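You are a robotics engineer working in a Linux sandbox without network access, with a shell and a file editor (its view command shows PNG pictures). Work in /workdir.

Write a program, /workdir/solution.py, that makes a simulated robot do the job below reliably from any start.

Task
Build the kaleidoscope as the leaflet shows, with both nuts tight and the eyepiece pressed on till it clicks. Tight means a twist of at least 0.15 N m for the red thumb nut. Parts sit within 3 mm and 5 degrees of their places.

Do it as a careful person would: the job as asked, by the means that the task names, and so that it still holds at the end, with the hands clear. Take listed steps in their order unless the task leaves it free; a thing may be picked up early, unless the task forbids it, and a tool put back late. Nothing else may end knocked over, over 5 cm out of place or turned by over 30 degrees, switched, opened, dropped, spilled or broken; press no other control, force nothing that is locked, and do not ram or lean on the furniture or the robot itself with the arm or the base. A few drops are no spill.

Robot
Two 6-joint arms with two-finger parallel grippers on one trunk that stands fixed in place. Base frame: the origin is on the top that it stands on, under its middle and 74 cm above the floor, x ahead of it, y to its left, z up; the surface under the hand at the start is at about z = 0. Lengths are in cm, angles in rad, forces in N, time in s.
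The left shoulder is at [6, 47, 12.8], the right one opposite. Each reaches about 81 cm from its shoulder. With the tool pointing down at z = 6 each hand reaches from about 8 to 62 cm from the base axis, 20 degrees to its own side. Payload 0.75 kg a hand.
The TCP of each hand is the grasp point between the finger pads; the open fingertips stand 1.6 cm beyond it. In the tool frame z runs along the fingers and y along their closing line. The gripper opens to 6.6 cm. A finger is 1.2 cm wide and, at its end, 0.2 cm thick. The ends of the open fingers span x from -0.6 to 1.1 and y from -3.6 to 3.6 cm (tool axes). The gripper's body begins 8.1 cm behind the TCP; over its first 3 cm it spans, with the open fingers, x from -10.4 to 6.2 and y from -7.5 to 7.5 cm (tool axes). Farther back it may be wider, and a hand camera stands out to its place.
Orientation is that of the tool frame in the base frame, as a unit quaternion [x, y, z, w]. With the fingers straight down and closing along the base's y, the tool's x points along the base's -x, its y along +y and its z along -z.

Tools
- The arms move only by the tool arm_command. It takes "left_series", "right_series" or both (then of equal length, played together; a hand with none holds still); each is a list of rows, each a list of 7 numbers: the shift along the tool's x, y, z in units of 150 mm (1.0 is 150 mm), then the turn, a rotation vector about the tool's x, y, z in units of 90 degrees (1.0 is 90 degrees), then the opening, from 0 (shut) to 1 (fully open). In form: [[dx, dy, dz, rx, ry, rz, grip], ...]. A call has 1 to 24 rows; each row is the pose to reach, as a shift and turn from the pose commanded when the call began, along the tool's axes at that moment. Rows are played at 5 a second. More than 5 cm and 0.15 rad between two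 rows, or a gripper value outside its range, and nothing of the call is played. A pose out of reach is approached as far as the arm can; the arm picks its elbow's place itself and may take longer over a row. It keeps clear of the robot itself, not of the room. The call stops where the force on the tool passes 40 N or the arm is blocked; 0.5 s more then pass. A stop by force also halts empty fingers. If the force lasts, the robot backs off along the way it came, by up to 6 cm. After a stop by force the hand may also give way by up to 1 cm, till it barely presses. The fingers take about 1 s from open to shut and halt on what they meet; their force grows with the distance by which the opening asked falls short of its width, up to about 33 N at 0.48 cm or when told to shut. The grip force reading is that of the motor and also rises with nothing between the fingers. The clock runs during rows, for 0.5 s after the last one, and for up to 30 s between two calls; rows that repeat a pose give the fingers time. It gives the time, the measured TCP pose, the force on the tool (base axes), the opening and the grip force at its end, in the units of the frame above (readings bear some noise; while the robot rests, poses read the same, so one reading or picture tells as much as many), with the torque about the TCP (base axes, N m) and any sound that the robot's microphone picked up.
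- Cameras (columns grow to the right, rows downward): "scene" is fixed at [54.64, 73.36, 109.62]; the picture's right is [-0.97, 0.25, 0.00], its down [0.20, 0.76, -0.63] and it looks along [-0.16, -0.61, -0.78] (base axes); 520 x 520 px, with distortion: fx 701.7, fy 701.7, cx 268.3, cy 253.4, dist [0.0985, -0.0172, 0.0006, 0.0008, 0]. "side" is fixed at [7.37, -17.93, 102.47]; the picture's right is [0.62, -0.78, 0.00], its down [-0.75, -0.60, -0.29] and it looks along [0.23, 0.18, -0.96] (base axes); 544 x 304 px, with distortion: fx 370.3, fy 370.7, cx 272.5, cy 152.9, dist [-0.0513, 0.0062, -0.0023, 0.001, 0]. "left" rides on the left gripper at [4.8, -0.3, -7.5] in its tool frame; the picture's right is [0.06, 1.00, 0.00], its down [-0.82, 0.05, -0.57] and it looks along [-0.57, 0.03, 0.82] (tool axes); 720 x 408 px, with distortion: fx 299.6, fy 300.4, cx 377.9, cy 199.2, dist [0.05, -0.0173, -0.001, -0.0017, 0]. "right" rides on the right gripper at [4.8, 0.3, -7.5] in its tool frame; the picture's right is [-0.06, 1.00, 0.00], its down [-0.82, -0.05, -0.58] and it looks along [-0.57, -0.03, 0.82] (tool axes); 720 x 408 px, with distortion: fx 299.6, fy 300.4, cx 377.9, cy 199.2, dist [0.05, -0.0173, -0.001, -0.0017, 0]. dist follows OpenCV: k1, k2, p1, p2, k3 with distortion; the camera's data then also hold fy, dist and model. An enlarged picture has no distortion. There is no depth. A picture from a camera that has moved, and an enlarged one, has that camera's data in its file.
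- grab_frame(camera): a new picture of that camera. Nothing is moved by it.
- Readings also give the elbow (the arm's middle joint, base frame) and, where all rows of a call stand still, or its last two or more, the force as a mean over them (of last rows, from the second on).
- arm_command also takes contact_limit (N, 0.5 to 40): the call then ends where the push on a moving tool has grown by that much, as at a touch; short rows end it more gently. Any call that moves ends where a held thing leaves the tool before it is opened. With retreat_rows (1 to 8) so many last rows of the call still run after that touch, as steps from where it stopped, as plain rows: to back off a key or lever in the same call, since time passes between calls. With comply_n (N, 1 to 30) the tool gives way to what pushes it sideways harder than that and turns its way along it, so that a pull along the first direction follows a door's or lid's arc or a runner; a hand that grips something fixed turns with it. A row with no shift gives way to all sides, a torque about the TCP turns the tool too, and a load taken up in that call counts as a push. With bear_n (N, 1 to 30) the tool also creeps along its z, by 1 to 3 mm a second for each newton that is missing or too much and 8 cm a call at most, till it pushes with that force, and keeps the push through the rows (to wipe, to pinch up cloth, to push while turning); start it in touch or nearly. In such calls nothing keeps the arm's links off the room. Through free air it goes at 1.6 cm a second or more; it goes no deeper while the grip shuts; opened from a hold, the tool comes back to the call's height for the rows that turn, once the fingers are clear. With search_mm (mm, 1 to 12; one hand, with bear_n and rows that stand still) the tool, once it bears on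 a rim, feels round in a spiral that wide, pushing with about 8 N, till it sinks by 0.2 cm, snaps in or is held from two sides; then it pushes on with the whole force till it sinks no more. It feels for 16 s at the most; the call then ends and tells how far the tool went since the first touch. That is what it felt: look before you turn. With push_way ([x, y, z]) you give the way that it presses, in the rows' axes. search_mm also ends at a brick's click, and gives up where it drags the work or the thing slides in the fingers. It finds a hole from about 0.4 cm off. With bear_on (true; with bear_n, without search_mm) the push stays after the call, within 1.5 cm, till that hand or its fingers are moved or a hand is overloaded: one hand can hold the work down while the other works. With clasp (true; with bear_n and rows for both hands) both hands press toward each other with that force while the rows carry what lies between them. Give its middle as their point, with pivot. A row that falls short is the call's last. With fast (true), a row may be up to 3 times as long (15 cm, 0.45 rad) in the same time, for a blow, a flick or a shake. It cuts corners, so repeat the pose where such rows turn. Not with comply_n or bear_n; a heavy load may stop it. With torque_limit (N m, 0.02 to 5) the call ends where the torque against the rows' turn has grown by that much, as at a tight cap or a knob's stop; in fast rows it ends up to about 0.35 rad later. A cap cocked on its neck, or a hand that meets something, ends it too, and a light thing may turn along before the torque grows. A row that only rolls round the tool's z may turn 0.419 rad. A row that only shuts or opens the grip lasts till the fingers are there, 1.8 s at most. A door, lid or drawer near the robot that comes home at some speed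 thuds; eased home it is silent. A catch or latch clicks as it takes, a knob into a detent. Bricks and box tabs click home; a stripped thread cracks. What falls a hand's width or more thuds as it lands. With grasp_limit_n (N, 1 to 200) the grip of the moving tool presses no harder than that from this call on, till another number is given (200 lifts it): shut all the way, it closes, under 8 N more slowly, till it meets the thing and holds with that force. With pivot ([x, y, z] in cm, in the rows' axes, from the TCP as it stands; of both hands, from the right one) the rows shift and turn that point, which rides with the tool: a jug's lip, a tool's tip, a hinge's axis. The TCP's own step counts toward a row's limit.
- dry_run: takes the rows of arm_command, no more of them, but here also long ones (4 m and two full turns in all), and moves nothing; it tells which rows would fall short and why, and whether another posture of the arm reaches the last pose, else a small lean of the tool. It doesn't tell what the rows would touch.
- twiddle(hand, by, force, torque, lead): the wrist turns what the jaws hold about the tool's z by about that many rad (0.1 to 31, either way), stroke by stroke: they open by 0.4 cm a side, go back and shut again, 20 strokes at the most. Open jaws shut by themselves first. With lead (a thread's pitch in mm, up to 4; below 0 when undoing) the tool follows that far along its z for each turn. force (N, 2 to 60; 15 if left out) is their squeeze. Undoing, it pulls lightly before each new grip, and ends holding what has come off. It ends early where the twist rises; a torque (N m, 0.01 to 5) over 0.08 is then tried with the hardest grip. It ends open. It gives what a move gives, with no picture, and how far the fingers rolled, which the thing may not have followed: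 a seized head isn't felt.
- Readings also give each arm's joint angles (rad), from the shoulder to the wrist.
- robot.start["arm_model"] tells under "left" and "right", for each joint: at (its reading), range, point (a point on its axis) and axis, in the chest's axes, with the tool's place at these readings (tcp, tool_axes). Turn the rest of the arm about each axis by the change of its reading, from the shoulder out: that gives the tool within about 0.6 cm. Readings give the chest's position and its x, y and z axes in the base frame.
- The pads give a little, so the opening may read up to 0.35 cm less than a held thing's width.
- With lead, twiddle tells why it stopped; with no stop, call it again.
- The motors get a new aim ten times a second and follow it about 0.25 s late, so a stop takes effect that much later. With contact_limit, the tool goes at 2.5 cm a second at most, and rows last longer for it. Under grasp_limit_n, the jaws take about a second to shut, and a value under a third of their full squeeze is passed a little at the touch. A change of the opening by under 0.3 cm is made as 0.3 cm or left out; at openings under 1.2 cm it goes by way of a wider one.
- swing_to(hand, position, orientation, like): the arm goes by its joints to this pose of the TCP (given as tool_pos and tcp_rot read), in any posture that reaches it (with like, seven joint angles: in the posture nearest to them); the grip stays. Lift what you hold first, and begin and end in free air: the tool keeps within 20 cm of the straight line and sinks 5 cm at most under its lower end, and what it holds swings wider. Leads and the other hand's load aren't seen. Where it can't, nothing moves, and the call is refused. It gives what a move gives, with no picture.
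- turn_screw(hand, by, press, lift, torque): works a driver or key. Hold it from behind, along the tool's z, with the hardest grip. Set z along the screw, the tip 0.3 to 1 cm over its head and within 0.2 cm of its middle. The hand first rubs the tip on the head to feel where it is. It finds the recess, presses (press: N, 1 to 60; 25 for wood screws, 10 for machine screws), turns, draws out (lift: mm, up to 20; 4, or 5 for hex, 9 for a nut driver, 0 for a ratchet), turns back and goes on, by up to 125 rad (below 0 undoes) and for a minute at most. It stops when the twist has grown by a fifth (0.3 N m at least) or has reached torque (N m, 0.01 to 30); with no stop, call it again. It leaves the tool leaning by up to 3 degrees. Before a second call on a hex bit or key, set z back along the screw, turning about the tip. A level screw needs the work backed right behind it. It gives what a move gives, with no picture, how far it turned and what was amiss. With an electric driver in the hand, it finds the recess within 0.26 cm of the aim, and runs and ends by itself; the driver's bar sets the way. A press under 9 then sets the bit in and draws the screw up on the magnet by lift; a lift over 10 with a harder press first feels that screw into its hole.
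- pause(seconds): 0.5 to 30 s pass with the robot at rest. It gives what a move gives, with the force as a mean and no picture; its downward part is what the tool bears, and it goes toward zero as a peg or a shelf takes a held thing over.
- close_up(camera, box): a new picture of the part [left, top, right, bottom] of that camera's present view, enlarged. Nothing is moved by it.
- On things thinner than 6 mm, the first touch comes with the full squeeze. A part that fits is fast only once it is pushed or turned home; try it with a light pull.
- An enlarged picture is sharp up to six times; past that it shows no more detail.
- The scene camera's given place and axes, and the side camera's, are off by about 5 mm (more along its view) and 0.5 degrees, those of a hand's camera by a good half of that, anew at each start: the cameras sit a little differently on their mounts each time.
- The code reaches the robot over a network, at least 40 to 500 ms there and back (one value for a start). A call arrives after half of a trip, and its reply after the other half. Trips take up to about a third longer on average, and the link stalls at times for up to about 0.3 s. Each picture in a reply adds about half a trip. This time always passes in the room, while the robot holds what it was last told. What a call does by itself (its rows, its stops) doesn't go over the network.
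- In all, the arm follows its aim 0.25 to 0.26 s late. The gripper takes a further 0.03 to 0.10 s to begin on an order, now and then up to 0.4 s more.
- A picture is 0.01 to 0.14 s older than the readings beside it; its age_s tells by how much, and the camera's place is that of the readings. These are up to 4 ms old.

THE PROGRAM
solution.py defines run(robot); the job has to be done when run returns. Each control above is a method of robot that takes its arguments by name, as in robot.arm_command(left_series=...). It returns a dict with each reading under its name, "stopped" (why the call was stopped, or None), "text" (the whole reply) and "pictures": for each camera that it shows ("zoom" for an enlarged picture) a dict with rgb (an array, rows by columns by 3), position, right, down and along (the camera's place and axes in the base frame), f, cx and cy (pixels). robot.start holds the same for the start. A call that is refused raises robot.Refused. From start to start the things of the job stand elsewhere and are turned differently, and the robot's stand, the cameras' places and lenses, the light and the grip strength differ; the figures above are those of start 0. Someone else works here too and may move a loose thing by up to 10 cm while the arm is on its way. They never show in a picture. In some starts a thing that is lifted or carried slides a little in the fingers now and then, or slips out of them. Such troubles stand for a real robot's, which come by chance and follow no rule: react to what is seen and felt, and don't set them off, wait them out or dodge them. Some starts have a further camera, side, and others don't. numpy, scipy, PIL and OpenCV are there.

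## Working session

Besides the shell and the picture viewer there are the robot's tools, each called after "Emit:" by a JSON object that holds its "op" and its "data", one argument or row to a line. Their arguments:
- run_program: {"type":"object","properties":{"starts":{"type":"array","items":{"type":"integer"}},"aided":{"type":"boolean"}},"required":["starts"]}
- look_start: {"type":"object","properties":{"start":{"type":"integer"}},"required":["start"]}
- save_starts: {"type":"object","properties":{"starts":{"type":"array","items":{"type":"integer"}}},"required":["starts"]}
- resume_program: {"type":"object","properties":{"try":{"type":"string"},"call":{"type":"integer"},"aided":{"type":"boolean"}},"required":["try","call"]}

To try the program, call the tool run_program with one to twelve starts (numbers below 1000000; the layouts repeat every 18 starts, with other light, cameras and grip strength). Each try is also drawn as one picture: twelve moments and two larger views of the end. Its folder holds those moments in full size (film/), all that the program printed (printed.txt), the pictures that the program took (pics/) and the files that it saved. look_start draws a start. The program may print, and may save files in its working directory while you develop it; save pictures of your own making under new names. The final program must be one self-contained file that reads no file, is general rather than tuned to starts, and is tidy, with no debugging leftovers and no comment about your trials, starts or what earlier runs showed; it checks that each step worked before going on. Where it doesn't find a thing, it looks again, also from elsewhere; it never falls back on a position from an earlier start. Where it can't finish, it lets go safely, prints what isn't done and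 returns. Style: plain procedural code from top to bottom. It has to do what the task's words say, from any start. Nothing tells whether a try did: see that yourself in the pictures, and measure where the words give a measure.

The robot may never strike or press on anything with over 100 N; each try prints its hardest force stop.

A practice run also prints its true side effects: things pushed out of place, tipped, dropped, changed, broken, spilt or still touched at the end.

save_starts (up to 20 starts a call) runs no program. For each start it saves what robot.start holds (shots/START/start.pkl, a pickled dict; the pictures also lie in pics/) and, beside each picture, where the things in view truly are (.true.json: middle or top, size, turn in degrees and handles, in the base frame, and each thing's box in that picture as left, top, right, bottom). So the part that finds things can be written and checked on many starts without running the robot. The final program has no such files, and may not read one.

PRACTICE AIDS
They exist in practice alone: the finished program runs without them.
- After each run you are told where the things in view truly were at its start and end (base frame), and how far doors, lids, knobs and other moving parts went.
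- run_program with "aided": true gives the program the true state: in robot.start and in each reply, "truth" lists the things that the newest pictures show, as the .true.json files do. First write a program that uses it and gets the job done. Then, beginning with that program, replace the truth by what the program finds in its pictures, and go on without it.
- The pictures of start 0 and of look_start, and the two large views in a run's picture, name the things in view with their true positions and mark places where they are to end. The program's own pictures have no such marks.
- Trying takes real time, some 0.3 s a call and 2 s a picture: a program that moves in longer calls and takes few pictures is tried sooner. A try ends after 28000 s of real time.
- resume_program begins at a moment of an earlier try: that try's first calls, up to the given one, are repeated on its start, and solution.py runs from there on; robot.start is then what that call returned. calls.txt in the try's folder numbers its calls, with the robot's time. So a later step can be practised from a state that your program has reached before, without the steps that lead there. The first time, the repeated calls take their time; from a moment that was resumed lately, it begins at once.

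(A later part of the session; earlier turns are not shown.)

```bash
cd /workdir && cat src/55_find.py src/62_survey.py; cat exp/h3.py; cat exp/e15.py
```

```text
# ---------------------------------------------------------------- finding things

def grid(middle, half, pitch):
    """Rows and columns of points in a level plane."""
    x, y = np.broadcast_to(half, 2)
    return np.mgrid[-x:x:pitch, -y:y:pitch, 0:1][..., 0].transpose(1, 2, 0) + middle


def covered(view, bodies, stuffs=None):
    """The pixels of a still view that these bodies cover, or only their solids of the given stuffs."""
    mask = np.zeros((view.height, view.width), np.uint8)
    for shape, T in bodies:
        to_camera = inv(view.mount) @ T
        for solid in shape.solids:
            corners = apply(to_camera, solid.corners)
            front, back = corners[corners[:, 2] > 1][:, None], corners[corners[:, 2] <= 1]
            if len(front) and (stuffs is None or solid.stuff in stuffs) and (solid.planes @ inv(to_camera)[:, 3]).max() > 0:
                cuts = front + (back - front) * (1 - front[..., 2:]) / (back[:, 2:] - front[..., 2:])
                outline = project(view, np.vstack([front[:, 0], cuts.reshape(-1, 3)]))
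                cv2.fillConvexPoly(mask, cv2.convexHull(outline.round().astype(np.int32)), 1)
    return mask


def sampled(view, image, points):
    """The values of an image at points in space (rows by columns of them); zero outside the picture."""
    back = inv(view.mount).astype(np.float32)
    in_camera = points.astype(np.float32) @ back[:3, :3].T + back[:3, 3]
    return cv2.remap(image, project(view, in_camera).astype(np.float32), None, cv2.INTER_LINEAR)


def balance(job, view, whole):
    """Scales a still view's colours so that the felt, the least warm large surface before the robot, is grey."""
    spots, free = grid(MIDDLE + UP, 30, 1.5), view.free
    if "board" in job.poses:
        spots = apply(job.poses["board"], grid([-10, 0, BOARD_TOP], [14, 29], 1.0))
        free = free * (1 - covered(view, [(job.shapes["leaflet"], job.poses["leaflet"])]))
    colours = sampled(view, view.image, spots)[sampled(view, free, spots) > 0.99]
    colours = colours[(colours.min(1) > 60) & (colours[:, 0] > 0.87 * colours[:, 2])]
    if whole and len(colours) > 100:
        order = np.argsort(colours[:, 0] / colours[:, 2])
        job.greys[view.camera] = np.median(colours[order[len(order) // 10:len(order) // 3]], axis=0)
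    view.image *= FELT_LEVEL / job.greys.get(view.camera, FELT_LEVEL)


def stuff_maps(job, views, sought, stuff):
    """For each view: the likeness to a stuff and the weight of each pixel. Known things that look alike don't count."""
    known = [(job.shapes[n], job.poses[n]) for n in job.poses if n in job.shapes and n not in sought]
    maps = []
    for view in views:
        taken = covered(view, known, (stuff, PAPER, ORANGE))
        weight = view.free * (1 - cv2.dilate(taken, np.ones((5, 5))))
        maps.append(np.dstack([likeness(view.image, stuff) * weight, weight]))
    return maps


def evidence(views, maps, points):
    """The mean likeness of points in space, over the views that show them."""
    sums = sum(sampled(view, values, points) for view, values in zip(views, maps))
    return sums[..., 0] / (sums[..., 1] + 1.5)


def shell_points(shape, stuff, rng):
    """Points in bands inside and outside the solids of this stuff, with weights that make a contrast of the two."""
    solids = [solid for solid in shape.solids if solid.stuff == stuff]
    corners = np.vstack([solid.corners for solid in solids])
    extent = np.ptp(corners, axis=0)
    band, flat = max(0.1 * extent[0], 0.7), extent[2] < 0.25 * extent[0]
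    margin = band * np.array([1, 1, not flat])
    points = rng.uniform(corners.min(0) - margin, corners.max(0) + margin, (6000, 3))
    sides = [solid.planes[np.abs(solid.planes[:, 2]) < (0.99 if flat else 2)] for solid in solids]
    depth = np.min([(points @ planes[:, :3].T + planes[:, 3]).max(1) for planes in sides], axis=0)
    inner, outer = points[(depth < 0) & (depth > -band)][:150], points[(depth > 0) & (depth < band)][:150]
    return np.vstack([inner, outer]), np.concatenate([np.full(len(inner), 1 / len(inner)), np.full(len(outer), -1 / len(outer))])


def resting_turns(name):
    if name in ("board", "foot", "arm"):
        return [turn_z(heading * DEG) for heading in (range(-45, 46, 5) if name == "board" else range(0, 360, 10))]
    lying = [turn_z(heading * DEG) @ turn_y(np.pi / 2) for heading in range(0, 360, 45 if name in SMALL else 15)]
    return [np.eye(3)] if "wheel" in name else [np.eye(3), turn_y(np.pi)] + lying


def rough_poses(job, views, maps, name, shell, cells, pitch, lifts):
    """Tries a body in each of its resting turns on each cell of a grid, and gives the best of these poses."""
    shape, (points, weights) = job.shapes[name], shell
    ground = ground_at(job, cells) if name in PARTS else np.full(cells.shape[:2], BOARD_TOP * (name == "foot"))
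    reach = int(np.linalg.norm(points, axis=1).max() / pitch) + 2
    layers, found = {}, []
    for R, lift in product(resting_turns(name), lifts):
        height = lift - (shape.cloud @ R[2]).min() * (name in PARTS)
        score = np.zeros(cells.shape[:2], np.float32)
        for (i, j, k), weight in zip(np.round((points @ R.T + UP * height) / pitch).astype(int), weights):
            if k not in layers:
                layers[k] = np.pad(evidence(views, maps, cells + (ground + k * pitch)[..., None] * UP), reach, mode="edge")
            score += weight * layers[k][reach + i:reach + i + score.shape[0], reach + j:reach + j + score.shape[1]]
        peaks = np.argwhere((score == cv2.dilate(score, np.ones((7, 7)))) & (score > 0.03))
        found += [(score[i, j], frame(R, cells[i, j] + UP * (ground[i, j] + height))) for i, j in peaks]
    return sorted(found, key=lambda item: -item[0])


def middle_of(job, name, T):
    return apply(T, UP * job.shapes[name].cloud[:, 2].max() / 2)


def fit_loose(job, views, name, T):
    """Fits a loose part's edges to still views, each of which may be a little off. Gives the pose, the match and the length seen."""
    views = [SimpleNamespace(**{**vars(view), "holder": k}) for k, view in enumerate(views)]
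    about = frame(T[:3, :3].T, middle_of(job, name, np.eye(4)))
    ties = [tie(name, "base", T, [12, 12, 20], [0.6, 0.6, 0.3], about)] + [tie(view.holder, "base", np.eye(4), 0.01, 0.08) for view in views]
    poses = {**job.poses, name: T, **{view.holder: np.eye(4) for view in views}}
    fit = adjust(poses, job.shapes, [(view, name) for view in views], ties, 0.35)
    return (fit.poses[name], *match(fit, name))


def best_views(views, point, count):
    """The views that show a point largest."""
    scales = [view.f / size(point - view.mount[:3, 3]) * sampled(view, view.free, point[None, None])[0, 0] for view in views]
    return [views[k] for k in np.argsort(scales)[::-1][:count] if scales[k] > 0]


def find_fixture(job, views, name):
    """Finds the foot, with all that is seated on it, or the board with its leaflet. Tells whether it is clearly seen."""
    if name == "board":
        shape, stuff, slack, riders = slab_shape(), FELT, 2.5, {"leaflet": np.eye(4)}
    else:
        shape, stuff, slack = job.shapes[name], WALNUT, 0.8
        riders = {n: inv(job.poses[name]) @ job.poses[n] for n in job.seats}
    maps = stuff_maps(job, views, [name, *riders], stuff)
    rough = rough_poses(job, views, maps, name, shell_points(shape, stuff, job.rng), grid(MIDDLE, 70, 1.0), 1.0, [0])
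    best, found = CLEAR, None
    for T in [T for _, T in rough[:16]] + [job.poses[n] for n in job.poses if n == name]:
        poses = {**job.poses, name: T, **{n: T @ relative for n, relative in riders.items()}}
        ties = [tie(name, "base", T, [0.1, 0.1, 6], [3, 3, 0.1])] + [tie(n, name, relative, 0.3, 0.1) for n, relative in riders.items()]
        fit = adjust(poses, job.shapes, [(view, n) for view in best_views(views, T[:3, 3], 5) for n in (name, *riders)], ties, slack)
        score = np.mean([match(fit, n)[0] for n in (name, *riders) if n in ("board", "leaflet", "foot")])
        if score > best:
            best, found = score, levelled(fit.poses[name], T[2, 3])
    if found is not None:
        job.poses.update({name: found, **{n: found @ relative for n, relative in riders.items()}})
    return found is not None


def likely_places(job, views, name, cells, lifts):
    """The poses in which a part suits the colours and edges of these views best, one for each place, the best first."""
    stuff = PARTS[name].stuff
    rough = rough_poses(job, views, stuff_maps(job, views, [name], stuff), name, shell_points(job.shapes[name], stuff, job.rng),
                        cells, 0.5, lifts)
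    if name == "prism":
        rough.insert(0, (0.4, job.poses["board"] @ frame(None, [*HOLDERS[0][2], BOARD_TOP])))
    places = []
    while rough and len(places) < 8:
        point = middle_of(job, name, rough[0][1])
        near = [size(middle_of(job, name, T) - point) < 2.5 for _, T in rough]
        here, rough = [r for r, n in zip(rough, near) if n], [r for r, n in zip(rough, near) if not n]
        showing = best_views(views, point, 6)
        fit = max((fit_loose(job, showing, name, T) for _, T in here[:3]), key=lambda f: f[1])
        places.append((here[0][0] * (fit[1] - 0.35) * min(len(showing), 5), fit[0]))
    return [T for merit, T in sorted(places, key=lambda place: -place[0]) if merit > 0]


def best_pose(job, views, name, T):
    """Tries a part in all the turns that it can have about this pose. Gives the best pose and its match."""
    if name in SMALL:
        turns = resting_turns(name) + [turn_z(k * np.pi / 2) @ turn_y(0.45) for k in range(4)]
    elif "wheel" in name:
        turns = [T[:3, :3], np.eye(3)] + [turn_z(k * np.pi / 2) @ turn_y(0.15) for k in range(4)]
    else:
        flip = turn_z(np.pi) if name == "arm" else turn_y(np.pi)
        turns = [T[:3, :3] @ R @ turn_z(k * 30 * DEG) for R in (np.eye(3), flip) for k in range(4 if name == "prism" else 1)]
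    starts = [frame(R, middle_of(job, name, T) - middle_of(job, name, frame(R))) for R in turns]
    for count in (3, 1):
        fits = sorted((fit_loose(job, views, name, start) for start in starts), key=lambda fit: (0.4 - fit[1]) * fit[2])
        starts = [fit[0] for fit in fits[:count]]
    return fits[0][0], fits[0][1] * min(fits[0][2] / 20, 1)


# ---------------------------------------------------------------- looking round

MIDDLE, TABLE = np.array([30.0, -5.0, 0.0]), (38, 60)


def clear_the_view(job, attempt):
    """Takes the hands up and aside, differently at each attempt, and measures where their cameras sit."""
    for hand, arm in job.arms.items():
        regain_command(job, hand)
        side, arm.opening = np.sign(arm.shoulder[1]), FULL_GAP
        goal = frame(tool_turn(-side * (1 - 0.15 * attempt)), [27 - 4 * attempt, (40 - 8 * attempt) * side, 27 + 3 * attempt])
        follow(job, hand, joint_line(arm.joints, readings_for(arm, goal)))
        fit_mount(job, hand)


def viewpoints(job, hand, targets, margin):
    """Free postures from which the hand's camera looks at one of the targets."""
    arm, tree, rng, found = job.arms[hand], obstacles(job, hand), job.rng, []
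    for _ in range(2500):
        T = looking_pose(job, hand, rng.choice(targets), rng.uniform(-np.pi, np.pi), rng.uniform(20, 80) * DEG,
                         rng.uniform(24, 34), rng.normal(0, 0.25))
        q = joints_for(arm, T)
        if T[2, 3] > 18 and abs(q[5]) < 2.6 and strain(arm, q) < 1.6 and room_at(job, hand, tree, q, margin, HIGH) >= margin:
            found.append(q)
            if len(found) == 70:
                break
    return found


def calibrate_arms(job):
    """Each hand looks at the foot from the postures that tell most about its joints' errors. Tells whether the sightings agree."""
    records, expected = [], job.poses["foot"]
    for hand, arm in job.arms.items():
        choice = viewpoints(job, hand, [apply(job.poses["foot"], UP * 4)], 5)
        for _ in range(min(11, len(choice))):
            normal, misfits = calibrate(job, records, expected)
            while max(misfits, default=0) > 4.5:
                records.pop(misfits.argmax())
                normal, misfits = calibrate(job, records, expected)
            count = sum(record[0] == hand for record in records)
            if count >= 5:
                break
            spread = np.linalg.inv(normal)
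            gains = [np.linalg.slogdet(POSE_NOISE + slopes @ spread @ slopes.T)[1] - 0.5 * np.abs(q - arm.joints).max()
                     for q in choice for slopes in [calibration_slopes(job, hand, q)]]
            if travel(job, hand, true_pose(arm, choice.pop(int(np.argmax(gains)))), 4):
                records += filter(None, [foot_record(job, hand, 4.0 if count < 2 else 1.5)])
        stand_by(job, [hand])
    misfits = calibrate(job, records, expected)[1]
    return all(sum(record[0] == hand for record in records) >= 4 for hand in HANDS) and misfits.max() < 6


def still_view(job, camera, points=None):
    """A picture, whole or of these points, that is placed in the base frame and stays of use after the hand has moved on."""
    view = full_view(job, camera) if points is None else close_view(job, camera, points, 0.0)
    view.holder, view.mount = "base", job.poses[camera] @ view.mount
    view.free = 1 - cv2.dilate(covered(view, view.blockers), np.ones((9, 9))).astype(np.float32)
    balance(job, view, points is None)
    return view


def sighting_gain(job, hand, q, cells):
    """What a picture from this posture would tell about the place of a thing in each cell."""
    arm = job.arms[hand]
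    camera = true_pose(arm, q) @ job.mounts[hand]
    x, y, z = apply(inv(camera), cells).T
    bodies = arm_bodies(arm, q, FULL_GAP)[:1] + [(job.shapes[name], job.poses[name]) for name in job.poses if name in job.shapes]
    seen = (np.abs(x) < z) & (np.abs(y) < 0.58 * z) & ~hidden(cells, camera[:3, 3], bodies)
    rays = unit(cells - camera[:3, 3])
    return (np.eye(3) - rays[:, :, None] * rays[:, None]) * (seen * (30 / np.maximum(z, 20)) ** 2)[:, None, None]


def look_round(job, cells, count, closely=None):
    """Pictures from every camera, and from the count postures of the free hands that show most of the cells.

    They are whole pictures, or enlarged ones of the points given as closely.
    """
    hands, options = [hand for hand in HANDS if not job.arms[hand].load], []
    stand_by(job)
    for hand in hands:
        options += [(hand, q, sighting_gain(job, hand, q, cells)) for q in viewpoints(job, hand, cells, 3)]
    views = [still_view(job, camera, closely) for camera in job.mounts if closely is None or in_view(job, camera, closely.mean(0))]
    known, chosen = 0.15 * np.eye(3) + sum(sighting_gain(job, hand, job.arms[hand].joints, cells) for hand in HANDS), []
    for _ in range(min(count, len(options))):
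        chosen.append(options.pop(int(np.argmax([np.linalg.slogdet(known + gain)[1].sum() for _, _, gain in options]))))
        known = known + chosen[-1][2]
    for hand in hands:
        arm, postures = job.arms[hand], [q for h, q, _ in chosen if h == hand]
        while postures:
            postures.sort(key=lambda q: -len(joint_line(arm.joints, q)))
            if travel(job, hand, true_pose(arm, postures.pop()), 2.5):
                views.append(still_view(job, hand, closely))
        stand_by(job, [hand])
    return views


def cells_round(job, around, radius):
    """Points over the table, within radius of a point, that a hand can reach."""
    cells = np.array(list(product(np.arange(2, 68, 4.0), np.arange(-66, 56, 4.0), [2.0])))
    reach = np.array([np.linalg.norm((cells - arm.shoulder)[:, :2], axis=1) for arm in job.arms.values()]).min(0)
    cells = cells[(reach > 12) & (reach < 70)]
    distances = np.linalg.norm((cells - around)[:, :2], axis=1)
    return cells[distances < radius + distances.min()]


def find_station(job):
    """Finds the board and the foot, in the first of the cameras that shows both clearly."""
    for attempt in range(3):
        clear_the_view(job, attempt)
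        for camera in sorted(job.mounts, key=lambda c: c in HANDS):
            views = [still_view(job, camera)]
            if find_fixture(job, views, "foot") and find_fixture(job, views, "board"):
                return True
            for name in ("foot", "board", "leaflet"):
                job.poses.pop(name, None)
    return False


def aim_camera(job, view):
    """Corrects a fixed camera's pose, and that of its still view, by the foot, the board and the leaflet."""
    loose = SimpleNamespace(**{**vars(view), "holder": view.camera, "mount": np.eye(4)})
    poses, given = dict(job.poses), job.poses[view.camera]
    poses[view.camera] = shifted(given, -best_shift(loose, "foot", poses, job.shapes, 4)[0])
    sightings = [(loose, name) for name in ("foot", "board", "leaflet")]
    fit = adjust(poses, job.shapes, sightings, [tie(view.camera, "base", given, 0.6, [0.6, 0.6, 1])], 0.5)
    if match(fit, "foot")[0] > SEEN:
        view.mount = job.poses[view.camera] = fit.poses[view.camera]


def survey(job):
    """Finds the board and the foot, measures the arms against them, and gives pictures of the whole table."""
    for _ in range(3):
        if find_station(job) and calibrate_arms(job):
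            views = look_round(job, cells_round(job, MIDDLE, 70), 8)
            if find_fixture(job, [view for view in views if view.camera in HANDS], "board"):
                for view in views:
                    if view.camera not in HANDS:
                        aim_camera(job, view)
                return views
    return None


def find_at(job, name, places):
    """Looks closely at the first of these places, one by one, till the part is clearly seen at one of them."""
    for T in places[:5]:
        middle = middle_of(job, name, T)
        radius = np.linalg.norm(apply(T, job.shapes[name].cloud) - middle, axis=1).max() + 0.3
        cube = box_corners([-1] * 3, [1] * 3)
        T, score = best_pose(job, look_round(job, middle + 0.7 * cube, 2, middle + radius * cube), name, T)
        if score > CLEAR:
            job.poses[name] = T @ frame(turn_y(np.pi), UP * 1.8) if name == "spacer" and T[2, 2] < 0 else T
            return True
    return False


def search_for(job, name):
    """Looks for a part in its seat, round the place where it was last, all over the table and on top of other things."""
    last = job.last_seen.get(name, MIDDLE) * [1, 1, 0]
    if PARTS[name].host in ("foot", *job.seats) and size((last - seat_of(job, name)[:3, 3])[:2]) < 2:
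        if find_at(job, name, [seat_of(job, name)]):
            return True
    for middle, half, count, lifts in ((last, (16, 16), 3, (0, 2.6)), (MIDDLE, TABLE, 8, (0,)),
                                       (last, (16, 16), 4, (0, 1.4, 2.6, 5, 7, 10.6)), (MIDDLE, TABLE, 8, (0, 1.4))):
        views = look_round(job, cells_round(job, middle, max(half)), count)
        if find_at(job, name, likely_places(job, views, name, grid(middle, half, 0.5), lifts)):
            return True
    return False


def find_foot_again(job):
    return any(find_fixture(job, look_round(job, cells_round(job, job.poses["foot"][:3, 3], 12), count), "foot") for count in (2, 5))


# ======== dev harness
import pickle, time, os
np.set_printoptions(precision=2,suppress=True,linewidth=200)
TRUE={'spacer':'black spacer','mirror':'round mirror','blue wheel':'blue glass wheel','orange wheel':'orange glass wheel','arm':'wooden arm','tube':'brass tube','prism':'mirror prism','axle nut':'red thumb nut','post nut':'red thumb nut','eyepiece':'black eyepiece'}
DEV=SimpleNamespace(t=0,n=0,job=None,fits=0,verbose=True,truth=None,depth=0,save=True)
class Count:
    def __init__(s,r): s.r=r; s.start=r.start; s.Refused=r.Refused; DEV.truth=r.start.get('truth')
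    def __getattr__(s,k):
        f=getattr(s.r,k)
        def g(**kw):
            DEV.n+=1; r=f(**kw); DEV.last=r; DEV.t=r.get('t',DEV.t)
            if r.get('truth'): DEV.truth=r['truth']
            ex=[l for l in r['text'].split('\n') if l and not l.startswith(('left','right','chest','t:','truth'))] if k not in('grab_frame','close_up') else []
            if ex: say('   !',k,ex)
            return r
        return g
def say(*a):
    with open('log.txt','a') as f: print('%4.0f #%d'%(DEV.t,DEV.n),' '*DEV.depth,*a,file=f)
def pack(v):
    v=SimpleNamespace(**{**vars(v),'blockers':[(SimpleNamespace(solids=s.solids,balls=s.balls),T) for s,T in v.blockers]})
    d=dict(v.__dict__); d['gain']=getattr(v,'gain',np.ones(3)); d['image']=cv2.imencode('.jpg',np.clip(v.image/d['gain']+.5,0,255).astype(np.uint8),[cv2.IMWRITE_JPEG_QUALITY,95,cv2.IMWRITE_JPEG_SAMPLING_FACTOR,cv2.IMWRITE_JPEG_SAMPLING_FACTOR_444])[1]
    return {k:x for k,x in d.items() if k in('image','f','centre','width','height','holder','mount','blockers','camera','gain')}
def store(tag,**d):
    DEV.fits+=1
    if DEV.save: pickle.dump(d,open('d%03d_%s.pkl'%(DEV.fits,tag.replace(' ','_')),'wb'))
    return DEV.fits
def truth_now(job,name):
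    for c in ('scene','side'):
        if c in job.mounts and DEV.truth:
            r=job.robot.grab_frame(camera=c); L=[t for t in r.get('truth',[]) if t['name']==TRUE.get(name,'kaleidoscope '+name)]
            if L:
                t=min(L,key=lambda t:size(np.array(t['centre'])-job.poses[name][:3,3]) if name in job.poses else 0); return t['centre'],t['yaw'],t['tilt'],t['foot_top_z']
def brief(x):
    if isinstance(x,dict) and 'text' in x: return 'stop' if x['stopped'] else 'ok'
    if isinstance(x,dict): return {k:round(float(v),2) for k,v in x.items()}
    if isinstance(x,SimpleNamespace) and hasattr(x,'grip'): return '%s lean %.0f cost %.1f open %.1f place %s'%(x.hand,np.arccos(np.clip(-x.grip[2,2],-1,1))/DEG,x.cost,x.opening,None if x.place is None else (x.place[:3,3],round(lean_of(x.place)/DEG)))
    if isinstance(x,list) and len(x)>6: return len(x)
    if isinstance(x,np.ndarray) and x.shape==(4,4): return x[:3,3]
    if isinstance(x,list) and x and not isinstance(x[0],str): return len(x)
    return x if not callable(x) else ''
def trace(*names,only_false=False):
    for n in names:
        def w(f,n=n):
            def g(job,*a,**k):
                DEV.depth+=1; t=time.process_time()
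                try: r=f(job,*a,**k)
                finally: DEV.depth-=1
                if not only_false or not r: say(n,*[brief(x) for x in a],'->',brief(r),'cpu %.1f'%(time.process_time()-t))
                return r
            return g
        if n in globals(): globals()[n]=w(globals()[n])
def state(job,h):
    r=DEV.last; return 'F %s T %s gap %s'%(r.get(h+'_contact_force'),r.get(h+'_ft_torque'),r.get(h+'_finger_gap'))
_adjust=adjust
def adjust(poses,shapes,sightings,ties,slack=.25):
    fit=_adjust(poses,shapes,sightings,ties,slack)
    if len(ties)>1: DEV.fit=(poses,sightings,ties,fit); DEV.full=getattr(DEV,"full",0)+1
    return fit
_sight=sight
def sight(job,hand,names,*a,**k):
    before=dict(job.poses); DEV.full=0; m=_sight(job,hand,names,*a,**k); poses,si,ties,fit=DEV.fit; V=list({id(v):v for v,_ in si}.values())
    n=store('sight_'+names[-1],views=[pack(v) for v in V],before=before,start=poses,after=fit.poses,names=list(m),ties=ties,matches=m)
    o=[]
    for x in m:
        e=pose_error(inv(before[x])@fit.poses[x]); o.append('%s %.2f/%.0f mm%s deg%s'%(x,m[x],match(fit,x)[1],((fit.poses[x][:3,3]-before[x][:3,3])*10).round(1),(e[:3]/DEG).round(1)))
    say(' sight d%d'%n,hand,'ALT' if DEV.full>1 else '',' | '.join(o)); return m
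_glide=glide
def glide(job,hand,goal,stride=1.5,**k):
    r=_glide(job,hand,goal,stride,**k)
    if stride==.8: L=job.arms[hand].load; say('  glide err mm',((job.poses[hand][:3,3]-goal[:3,3])*10).round(1),'over seat %.2f'%height_over_seat(job,L) if L else '',state(job,hand))
    return r
_settle=settle
def settle(job,hand,goal,*a,**k):
    n=DEV.n; r=_settle(job,hand,goal,*a,**k); say('  settle',r,DEV.n-n,((job.poses[hand][:3,3]-goal[:3,3])*10).round(1)); return r
_roll=roll
def roll(job,hand,angle,*a,**k):
    t=DEV.t; q=job.arms[hand].joints[5]; p=job.poses[hand][:3,3]; r=_roll(job,hand,angle,*a,**k)
    if angle>0: say('  roll %.2f went %.2f in %.1fs'%(angle,job.arms[hand].joints[5]-q,DEV.t-t),((job.poses[hand][:3,3]-p)*10).round(1),state(job,hand))
    return r
_seated=is_seated
def is_seated(job,hand,name):
    r=_seated(job,hand,name); off=inv(seat_of(job,name))@job.poses[name] if name in job.poses else np.eye(4); say('is_seated',name,r,off[:3,3],'lean %.1f'%(lean_of(off)/DEG),'truth',truth_now(job,name),'foot',truth_now(job,'foot')); return r
_best_pose=best_pose
def best_pose(job,views,name,T):
    r=_best_pose(job,views,name,T); say('  best_pose',name,'%.2f'%r[1],middle_of(job,name,r[0]),'lean %.0f'%(lean_of(r[0])/DEG)); return r
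_follow=follow
def follow(job,hand,path,push=(0,0,0)):
    r=_follow(job,hand,path,push)
    if size(push)>5: say('  push %.0f'%size(push),job.poses[hand][:3,3],state(job,hand))
    return r
_lose=lose
def lose(job,name):
    say('LOSE',name,job.poses[name][:3,3],'truth',truth_now(job,name)); _lose(job,name)
_new_job=new_job
def new_job(robot): DEV.job=_new_job(Count(robot)); return DEV.job
_balance=balance
def balance(job,view,*a):
    _balance(job,view,*a); view.gain=FELT_LEVEL/job.greys.get(view.camera,np.full(3,FELT_LEVEL))
_look=look_round
def look_round(job,*a,**k):
    V=_look(job,*a,**k); say('look_round d%d'%store('round',views=[pack(v) for v in V],poses=dict(job.poses),seats=dict(job.seats),truth=job.robot.start.get('truth'),now=DEV.truth),len(V)); return V
trace('mount_part','plan_move','pick_up','put_down','insert','screw_down','calibrate_arms','search_for','set_aside','press_on','find_foot_again','find_station','find_fixture','do_step')
trace('travel',only_false=True)
def variant():
    for k in range(99):
        try: os.mkdir('/tmp/var/%d'%k); print('VARIANT',k); return k
        except FileExistsError: pass

PROBE=variant()%3==0
_screw=screw_down
def screw_down(job,name):
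    ok=_screw(job,name)
    if ok and PROBE:
        hand=min(HANDS,key=lambda h:size(job.poses[name][:3,3]-job.arms[h].shoulder)); arm=job.arms[hand]; regain_command(job,hand)
        nut=apply(seat_of(job,name),UP*(height_over_seat(job,name)+.35+TIP)); q=readings_for(arm,frame(tool_turn(0),nut)@small_pose(arm.errors[6:12])); G=true_pose(arm,np.append(q[:5],arm.joints[5]))
        _roll(job,hand,-1.0-arm.joints[5]); G=true_pose(arm,np.append(q[:5],arm.joints[5]))
        glide(job,hand,G); settle(job,hand,G); set_opening(job,hand,0); f0=truth_now(job,'foot'); q0=arm.joints[5]; p0=job.poses[hand][:3,3]
        for k in range(24):
            play(job,hand,[np.array([0,0,.02,0,0,0])]*3); f=truth_now(job,'foot'); n=truth_now(job,name)
            say('PROBE cmd %.1f read %.1f'%((k+1)*.02/DEG,(arm.joints[5]-q0)/DEG),((job.poses[hand][:3,3]-p0)*10).round(1),state(job,hand),'nut',n and n[1],'foot',f and f[:2])
            if f and f0 and abs(f[1]-f0[1])>4: break
        let_go(job,hand,3.4); is_seated(job,hand,name)
    return ok
```

```bash
cd /workdir; cat src/20_solids.py; ls runs | tail -30; cat tools/ev.sh tools/x.sh tools/ed1.py tools/sv.py
```

```text
# ---------------------------------------------------------------- solid models

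def new_shape():
    """edges: rows of point, tangent, both face normals and spacing; solids: convex sets of planes."""
    return SimpleNamespace(edges=np.zeros((0, 13)), cones=[], solids=[], balls=np.zeros((0, 4)), cloud=np.zeros((0, 3)))


def add_edges(shape, points, tangent, normal_a, normal_b, spacing):
    rows = np.zeros((len(points), 13))
    rows[:, 0:3], rows[:, 3:6], rows[:, 6:9], rows[:, 9:12], rows[:, 12] = points, tangent, normal_a, normal_b, spacing
    shape.edges = np.vstack([shape.edges, rows])


def add_line(shape, a, b, normal_a, normal_b):
    a, b = np.asarray(a, float), np.asarray(b, float)
    count = int(min(size(b - a) / 0.07, 110)) + 2
    shares = (np.arange(count)[:, None] + 0.5) / count
    add_edges(shape, a + (b - a) * shares, unit(b - a), unit(normal_a), unit(normal_b), size(b - a) / count)


def add_circle(shape, radius, z, normal_a, normal_b, at=(0, 0)):
    """The face normals are given as (outward, upward)."""
    count = int(min(radius * 80, 200)) + 8
    angle = np.arange(count) * 2 * np.pi / count
    out = np.stack([np.cos(angle), np.sin(angle), 0 * angle], 1)
    a, b = unit(normal_a), unit(normal_b)
    add_edges(shape, out * radius + [*at, z], np.cross(UP, out), out * a[0] + UP * a[1], out * b[0] + UP * b[1],
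              2 * np.pi * radius / count)


def add_solid(shape, corners, stuff=None):
    planes = np.unique(ConvexHull(corners).equations.round(5), axis=0)
    middle = (corners.min(0) + corners.max(0)) / 2
    radius = np.linalg.norm(corners - middle, axis=1).max()
    shape.solids.append(SimpleNamespace(planes=planes, corners=corners, middle=middle, radius=radius, stuff=stuff))
    shape.balls = np.vstack([shape.balls, [*middle, radius]])


def box_corners(low, high):
    return np.array([[x, y, z] for x in (low[0], high[0]) for y in (low[1], high[1]) for z in (low[2], high[2])], float)


def ring_points(radius, z, count, at=(0, 0)):
    angle = np.arange(count) * 2 * np.pi / count
    return np.stack([at[0] + radius * np.cos(angle), at[1] + radius * np.sin(angle), z + 0 * angle], 1)


def add_box(shape, low, high, stuff, floor=True, spacing=0.7):
    bounds = np.array([low, high], float)
    axes = np.eye(3)
    for k in range(3):
        i, j = (k + 1) % 3, (k + 2) % 3
        for side_i in (0, 1):
            for side_j in (0, 1):
                ends = bounds.copy()
                ends[:, i], ends[:, j] = bounds[side_i, i], bounds[side_j, j]
                if stuff is not None and (floor or ends[:, 2].max() > low[2]):
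                    add_line(shape, *ends, axes[i] * (2 * side_i - 1), axes[j] * (2 * side_j - 1))
    add_solid(shape, box_corners(low, high), stuff)
    grid = np.stack(np.meshgrid(*[np.linspace(a, b, int((b - a) / spacing) + 2) for a, b in bounds.T]), -1).reshape(-1, 3)
    on_face = (np.abs(grid[:, None] - bounds) < 1e-9).any((1, 2))
    shape.cloud = np.vstack([shape.cloud, grid[on_face]])


def add_lathe(shape, profile, stuff, at=(0, 0), unseen=()):
    """A solid of revolution; the profile (radius, z) runs from below, up the outside and in again."""
    profile = np.array(profile, float)
    steps = np.diff(profile, axis=0)
    normals = unit(np.stack([steps[:, 1], -steps[:, 0]], 1))
    for k in range(1, len(profile) - 1):
        convex = steps[k - 1, 0] * steps[k, 1] - steps[k - 1, 1] * steps[k, 0] > 1e-9
        if convex and k not in unseen:
            add_circle(shape, *profile[k], normals[k - 1], normals[k], at)
    for (r0, z0), (r1, z1) in zip(profile, profile[1:]):
        if z1 > z0:
            add_solid(shape, np.vstack([ring_points(r0, z0, 16, at), ring_points(r1, z1, 16, at)]), stuff)
            if z1 - z0 > 0.15:
                shape.cones.append((*at, r0, z0, r1, z1))
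        for share in np.linspace(0, 1, int(np.hypot(r1 - r0, z1 - z0) / 0.6) + 1, endpoint=False):
            radius = r0 + (r1 - r0) * share
            shape.cloud = np.vstack([shape.cloud, ring_points(radius, z0 + (z1 - z0) * share, int(radius * 12) + 3, at)])


def cone_outlines(shape, eye):
    """Edge rows for the outlines that the round faces have from this eye (in the shape's own frame)."""
    outlines = new_shape()
    for x, y, r0, z0, r1, z1 in shape.cones:
        outward, upward = unit([z1 - z0, r0 - r1])
        across = np.hypot(eye[0] - x, eye[1] - y)
        cosine = (r0 - upward / outward * (eye[2] - z0)) / max(across, 1e-6)
        if abs(cosine) < 0.97:
            for sign in (-1, 1):
                angle = np.arctan2(eye[1] - y, eye[0] - x) + sign * np.arccos(cosine)
                out = np.array([np.cos(angle), np.sin(angle), 0])
                a, b = out * r0 + [x, y, z0], out * r1 + [x, y, z1]
                normal, to_eye = out * outward + UP * upward, unit(eye - a)
                add_line(outlines, a, b, normal + 0.3 * to_eye, normal - 0.3 * to_eye)
    return outlines.edges


def hidden(points, eye, bodies):
    """Which points lie behind one of the (shape, pose) bodies."""
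    starts = points + unit(eye - points) * 0.25
    ways = eye - starts
    solids = [(solid, T) for shape, T in bodies for solid in shape.solids]
    balls = np.vstack([shape.balls for shape, _ in bodies])
    middles = np.vstack([apply(T, shape.balls[:, :3]) for shape, T in bodies]) - eye
    along, length = -ways @ middles.T, (ways * ways).sum(1, keepdims=True)
    share = np.clip(along / length, 0, 1)
    passing = (middles * middles).sum(1) - 2 * share * along + share * share * length < balls[:, 3] ** 2
    result = np.zeros(len(points), bool)
    for k in np.flatnonzero(passing.any(0)):
        (solid, T), near = solids[k], passing[:, k] & ~result
        normals = solid.planes[:, :3] @ T[:3, :3].T
        at_end = normals @ (eye - T[:3, 3]) + solid.planes[:, 3] + 0.015
        if near.any() and at_end.max() > 0:
            at_start = at_end - ways[near] @ normals.T
            crossing = at_start / np.where(np.abs(at_start - at_end) < 1e-9, 1e-9, at_start - at_end)
            enter = np.where(at_start > 0, np.where(at_end > 0, 2.0, crossing), 0.0).max(1)
            leave = np.where((at_start <= 0) & (at_end > 0), crossing, 1.0).min(1)
            result[near] = enter < leave
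    return result


# ---------------------------------------------------------------- the things

017_start5
017_start7
017_start8
017_start9
018_start13
018_start14
018_start15
018_start16
018_start17
019_start0
019_start1
019_start13
019_start16
019_start2
019_start3
019_start4
019_start5
019_start6
019_start7
019_start8
019_start9
020_start0
020_start1
020_start11
020_start12
020_start16
020_start3
020_start5
020_start7
020_start9
#!/bin/bash
# events of a run: failures, losses, stops, sounds
for d in /workdir/runs/$1*; do echo "== $(basename $d) $(tail -1 $d/printed.txt)"; grep -E "LOSE|-> False|-> None cpu.*plan|plan_move.*-> None|is_seated.*False|heard|stopped|search_for|set_aside|ALT" $d/log.txt | grep -v "torque grew\|sank and bears\|heard: snap\|plan_move [a-z ]* True" | sed 's/foot [0-9.]*\/[0-9]* mm[^|]*|//; s/ foot (\[.*//; s/ cpu.*//; s/  */ /g; s/the commanded pose is now the measured one//; s/arm_command//' | cut -c1-${3:-150} | head -${2:-12}; done
#!/bin/bash
cd /workdir; cat src/*.py "$@" > solution.py; python3 -m py_compile solution.py && echo built $(wc -l < solution.py)
import re
def sub(f,*pairs):
    p='/workdir/src/'+f; s=open(p).read()
    for a,b in zip(pairs[::2],pairs[1::2]):
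        assert s.count(a)>=1,(f,a); s=s.replace(a,b)
    open(p,'w').write(s)
if __name__=='__main__':
  sub('20_solids.py',
 'both face normals, spacing, stuff; solids','both face normals and spacing; solids','np.zeros((0, 14))','np.zeros((0, 13))',
 'normal_b, spacing, stuff):\n    rows = np.zeros((len(points), 14))\n    rows[:, 0:3], rows[:, 3:6], rows[:, 6:9], rows[:, 9:12] = points, tangent, normal_a, normal_b\n    rows[:, 12], rows[:, 13] = spacing, stuff\n',
 'normal_b, spacing):\n    rows = np.zeros((len(points), 13))\n    rows[:, 0:3], rows[:, 3:6], rows[:, 6:9], rows[:, 9:12], rows[:, 12] = points, tangent, normal_a, normal_b, spacing\n',
 'def add_line(shape, a, b, normal_a, normal_b, stuff)','def add_line(shape, a, b, normal_a, normal_b)',
 'size(b - a) / count, stuff)','size(b - a) / count)',
 'normal_b, stuff, at=(0, 0))','normal_b, at=(0, 0))','2 * np.pi * radius / count, stuff)','2 * np.pi * radius / count)',
 '(2 * side_j - 1), stuff)','(2 * side_j - 1))','if convex and stuff is not None and k','if convex and k','normals[k], stuff, at)','normals[k], at)',
 'if stuff is not None and z1 - z0 > 0.15','if z1 - z0 > 0.15','r1, z1, stuff))','r1, z1))','r1, z1, stuff in shape.cones','r1, z1 in shape.cones','0.3 * to_eye, stuff)','0.3 * to_eye)',
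 '    return result\n','    return result\n\n\n# ---------------------------------------------------------------- the things\n\n')
  p='/workdir/src/25_shapes.py'; L=open(p).read().split('\n')
  L=[re.sub(r', (DARK|WALNUT|BRASS|ANY|PAPER)(?=[,)])','',l) if ('add_line' in l or 'add_circle' in l) else l for l in L]
  open(p,'w').write('\n'.join(L).replace('PAPER, ANY = range(9)','PAPER = range(8)'))
  sub('30_vision.py','PIXEL_SHIFT, FELT_LEVEL, ALIKE = 0.25, 135.0, 0.0','PIXEL_SHIFT, FELT_LEVEL = 0.25, 135.0',
 '    if stuff == FELT:\n        return ramp(red + yellow, 0.25, 0.1)\n    return np.ones_like(level)\n','    return ramp(red + yellow, 0.25, 0.1)\n',
 ' < 0, stuff=rows[:, 13].astype(int),',' < 0,',
 '    inside, outside = colours[:, :-6], colours[:, 6:]\n    contrast = here / ((inside + outside).mean(2) / 2 + 40)\n','    contrast = here / ((colours[:, :-6] + colours[:, 6:]).mean(2) / 2 + 40)\n',
 '    for stuff in set(samples.stuff[samples.outline]):\n        rows = samples.outline & (samples.stuff == stuff)\n        merit[rows] *= 1 - ALIKE + ALIKE * likeness(inside[rows], stuff)\n','')
  sub('60_plan.py','LIFT = 3.5\n','LIFT, HIGH = 3.5, 13.0\n',
 'return np.maximum(np.where(on_board, BOARD_TOP, 0.0), job.lowest)','return np.where(on_board, BOARD_TOP, 0.0)',
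 'def clearances(job, tree, shape, T, enough):\n    """How far each solid of a body is from the obstacles and the ground, up to enough."""','def clearances(job, tree, shape, T, enough, floor=0.0):\n    """How far each solid of a body is from the obstacles, the ground and the height floor, up to enough."""',
 'max(BOARD_TOP, job.lowest)','max(BOARD_TOP, floor)','(corners[:, 2] - ground_at(job, corners, 0.4)).min()','(corners[:, 2] - np.maximum(ground_at(job, corners, 0.4), floor)).min()',
 '''def room_at(job, hand, tree, q, enough):
    arm = job.arms[hand]
    T = true_pose(arm, q)
    room = clearances(job, tree, hand_shape(round(max(arm.gap, arm.opening), 1)), T, enough).min()
''','''def room_at(job, hand, tree, q, enough, floor=0.0):
    arm = job.arms[hand]
    T = true_pose(arm, q)
    room = clearances(job, tree, hand_shape(round(max(arm.gap, arm.opening), 1)), T, enough, floor).min()
''',
 '''    """Goes to a pose by the lowest free way. Tells whether it got there with all that it held."""''',
 '''    """Goes to a pose by a free way: low with a load, else over all that may stand unseen. Tells whether it got there."""''',
 '''    for wanted, (rise, descent, arch) in product((margin, margin / 2.5), rises):
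''','''    wishes = [(margin, HIGH)] * (not arm.load and size((goal - job.poses[hand])[:2, 3]) > 4) + [(margin, 0), (margin / 2.5, 0)]
    for (wanted, floor), (rise, descent, arch) in product(wishes, rises):
''',
 '''        legs = ((across[::-1] + [a], wanted), (up, room_at(job, hand, tree, first, wanted) - 0.3),
                (down, room_at(job, hand, tree, last, wanted) - 0.3))
        if all(room_at(job, hand, tree, q, wanted) >= needed for leg, needed in legs for q in leg):
''','''        legs = (([a] + across[::-1], wanted, floor), (up, near_first, 0), (down, near_last, 0))
        if all(room_at(job, hand, tree, q, wanted, low) >= min(needed, wanted) for leg, needed, low in legs for q in leg):
''',
 '''    rises = sorted(''','''    near_first, near_last = (room_at(job, hand, tree, q, margin) - 0.3 for q in (first, last))
    rises = sorted(''',
 '''                if T[2, 2] < 0.05 and abs(T[2, 1]) < 0.6 and apply(T, [[6.2, 0, -7], [-9.4, 0, -10]])[:, 2].min() > 0.5:
''','''                cameras = apply(T, [[6.2, 0, -7], [-9.4, 0, -10]])
                if T[2, 2] < 0.05 and abs(T[2, 1]) < 0.6 and cameras[:, 2].min() > 0.5:
''',
 '''                        cost = max(strain(arm, q) for q in postures) + 2 * abs(T[2, 1])
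''','''                        low_over_table = any(point[2] < 4 and ground_at(job, point) == 0 for point in cameras)
                        cost = max(strain(arm, q) for q in postures) + 2 * abs(T[2, 1]) + 2 * low_over_table
''')
  sub('62_survey.py','room_at(job, hand, tree, q, margin) >= margin','room_at(job, hand, tree, q, margin, HIGH) >= margin')
"""sv.py run n1 n2 .. : draws stored sightings with the fitted edges -> view/sv.png"""
from dev import *
load(globals(),'00','10','20','25','30','40','45','50')
if __name__=='__main__':
    shapes=all_shapes(); run=glob.glob('/workdir/runs/%s*'%sys.argv[1])[0]; ims=[]
    for n in sys.argv[2:]:
        d=pickle.load(open(glob.glob(run+'/d%03d_*'%int(n))[0],'rb'))
        for v in d['views']:
            v=unpack(v); im=draw(v,d['after'],shapes,d['names']) if 'after' in d else draw(v,{},shapes,[])
            cv2.putText(im,'%s %s'%(n,v.holder),(4,16),0,.6,(255,255,0),2); ims.append(im)
    mont(ims,'/workdir/view/sv.png',2,1)
```

```bash
cd /workdir && grep -n "mirror" runs/020_start7/log.txt | head -40 | cut -c1-260; echo; grep -n "stopped\|force" runs/020_start7/log.txt | grep -v "torque grew" | cut -c1-300 | head
```

```text
26: 329 #165    best_pose mirror 0.84 [48.98  8.58  2.01] lean 0
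41: 370 #189    plan_move mirror -> left lean 0 cost 4.2 open 5.5 place None cpu 0.5
42: 386 #196      sight d15 left  mirror 0.84/25 mm[ 0.1  1.1 -0.4] deg[-0.2  0.   0. ]
44: 396 #205     LOSE mirror [48.99  8.69  1.02] truth ([48.8, 8.7, 2.0], 86.0, 0, [1.0, 2.9])
45: 396 #205    pick_up mirror left lean 0 cost 4.2 open 5.5 place None -> False cpu 0.2
48: 455 #234       best_pose mirror 0.84 [48.99  8.59  2.01] lean 0
49: 455 #234    search_for mirror -> True cpu 5.8
50: 455 #234    plan_move mirror -> left lean 0 cost 4.2 open 5.5 place None cpu 0.6
51: 465 #237      sight d18 left  mirror 0.84/26 mm[-0.3  1.1 -0.1] deg[ 0.2 -0.   0. ]
53: 470 #241    pick_up mirror left lean 0 cost 4.2 open 5.5 place None -> True cpu 0.2
54: 479 #245      sight d19 left ALT foot 0.87/156 mm[ 0.1  0.6 -0.5] deg[ 0.1 -0.1 -0.1] | mirror 0.79/43 mm[-6.9  9.6  5.6] deg[-52.3  12.9  -0.2]
57: 488 #247    insert left mirror -4.188790204786391 -> False cpu 1.2
61: 496 #251       sight d20 left  mirror 0.87/25 mm[-1.7  1.1  1.4] deg[-4.4  1.4  0.1]
67: 501 #255     put_down left mirror [13.05  8.    1.9 ] 4.6 -> None cpu 0.2
68: 501 #255    set_aside left mirror -> None cpu 0.3
69: 501 #255    plan_move mirror -> left lean 45 cost 9.5 open 5.5 place (array([10., 18.,  0.]), 0) cpu 1.4
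74: 515 #260      sight d21 left  mirror 0.87/26 mm[-1.1  2.9  1.7] deg[0.5 0.  0. ]
80: 521 #264    pick_up mirror left lean 45 cost 9.5 open 5.5 place (array([10., 18.,  0.]), 0) -> True cpu 0.2
83: 528 #267      sight d22 left  mirror 0.78/25 mm[-1.4  0.6  1.4] deg[-0.1 -0.1 -0. ]
89: 534 #271    put_down left mirror [10. 18.  0.] 5.5 -> None cpu 1.3
90: 534 #271    plan_move mirror -> left lean 0 cost 2.8 open 5.5 place None cpu 0.6
95: 545 #276      sight d23 left  mirror 0.83/26 mm[-1.8  1.2  2.4] deg[-0.7  0.1  0. ]
101: 552 #280    pick_up mirror left lean 0 cost 2.8 open 5.5 place None -> True cpu 0.2
104: 559 #284      sight d24 left  foot 0.86/160 mm[-6.8 16.3 -0.2] deg[-0.  -0.   1.3] | mirror 0.77/33 mm[-0.8  0.3  0.4] deg[-0.7 -4.8 -0.1]
106: 563 #287      sight d25 left  foot 0.86/162 mm[-0.1  0.1  0.1] deg[ 0.1  0.  -0. ] | mirror 0.78/42 mm[-0.5  1.8 -0.1] deg[-0.2 -0.1 -0.1]
115: 571 #293    insert left mirror -2.617993877991494 -> True cpu 2.5
118: 574 #297     sight d26 left  foot 0.86/174 mm[ 0.1 -0.2  0.1] deg[-0.1 -0.  -0. ] | mirror 0.79/40 mm[ 0.1 -0.   0.5] deg[-0.3 -1.2 -0. ]
119: 574 #299    is_seated mirror True [ 0.01 -0.01  0.04] lean 1.3 truth ([29.1, -3.7, 3.9], 50.0, 0, [2.9, 4.8]) foot ([29.3, -3.9, 6.8], 117.0, 0, [1.0, 12.5])
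120: 574 #299   mount_part mirror -> True cpu 15.3
121: 574 #299  do_step mirror -> True cpu 15.3

35: 367 #183        ! arm_command ['the left tool went since the first touch: [-0.04, 0.07, -5.72]', 'stopped in row 1 (left hand): it sank and bears again, or is held from two sides; the commanded pose is now the measured one']
55: 488 #247         ! arm_command ['stops so far: 1, the hardest at 49 N', 'stopped in row 11 (left hand): the force on the tool passed its limit at 49 N (the readings are from after the stop); the commanded pose is now the measured one']
```

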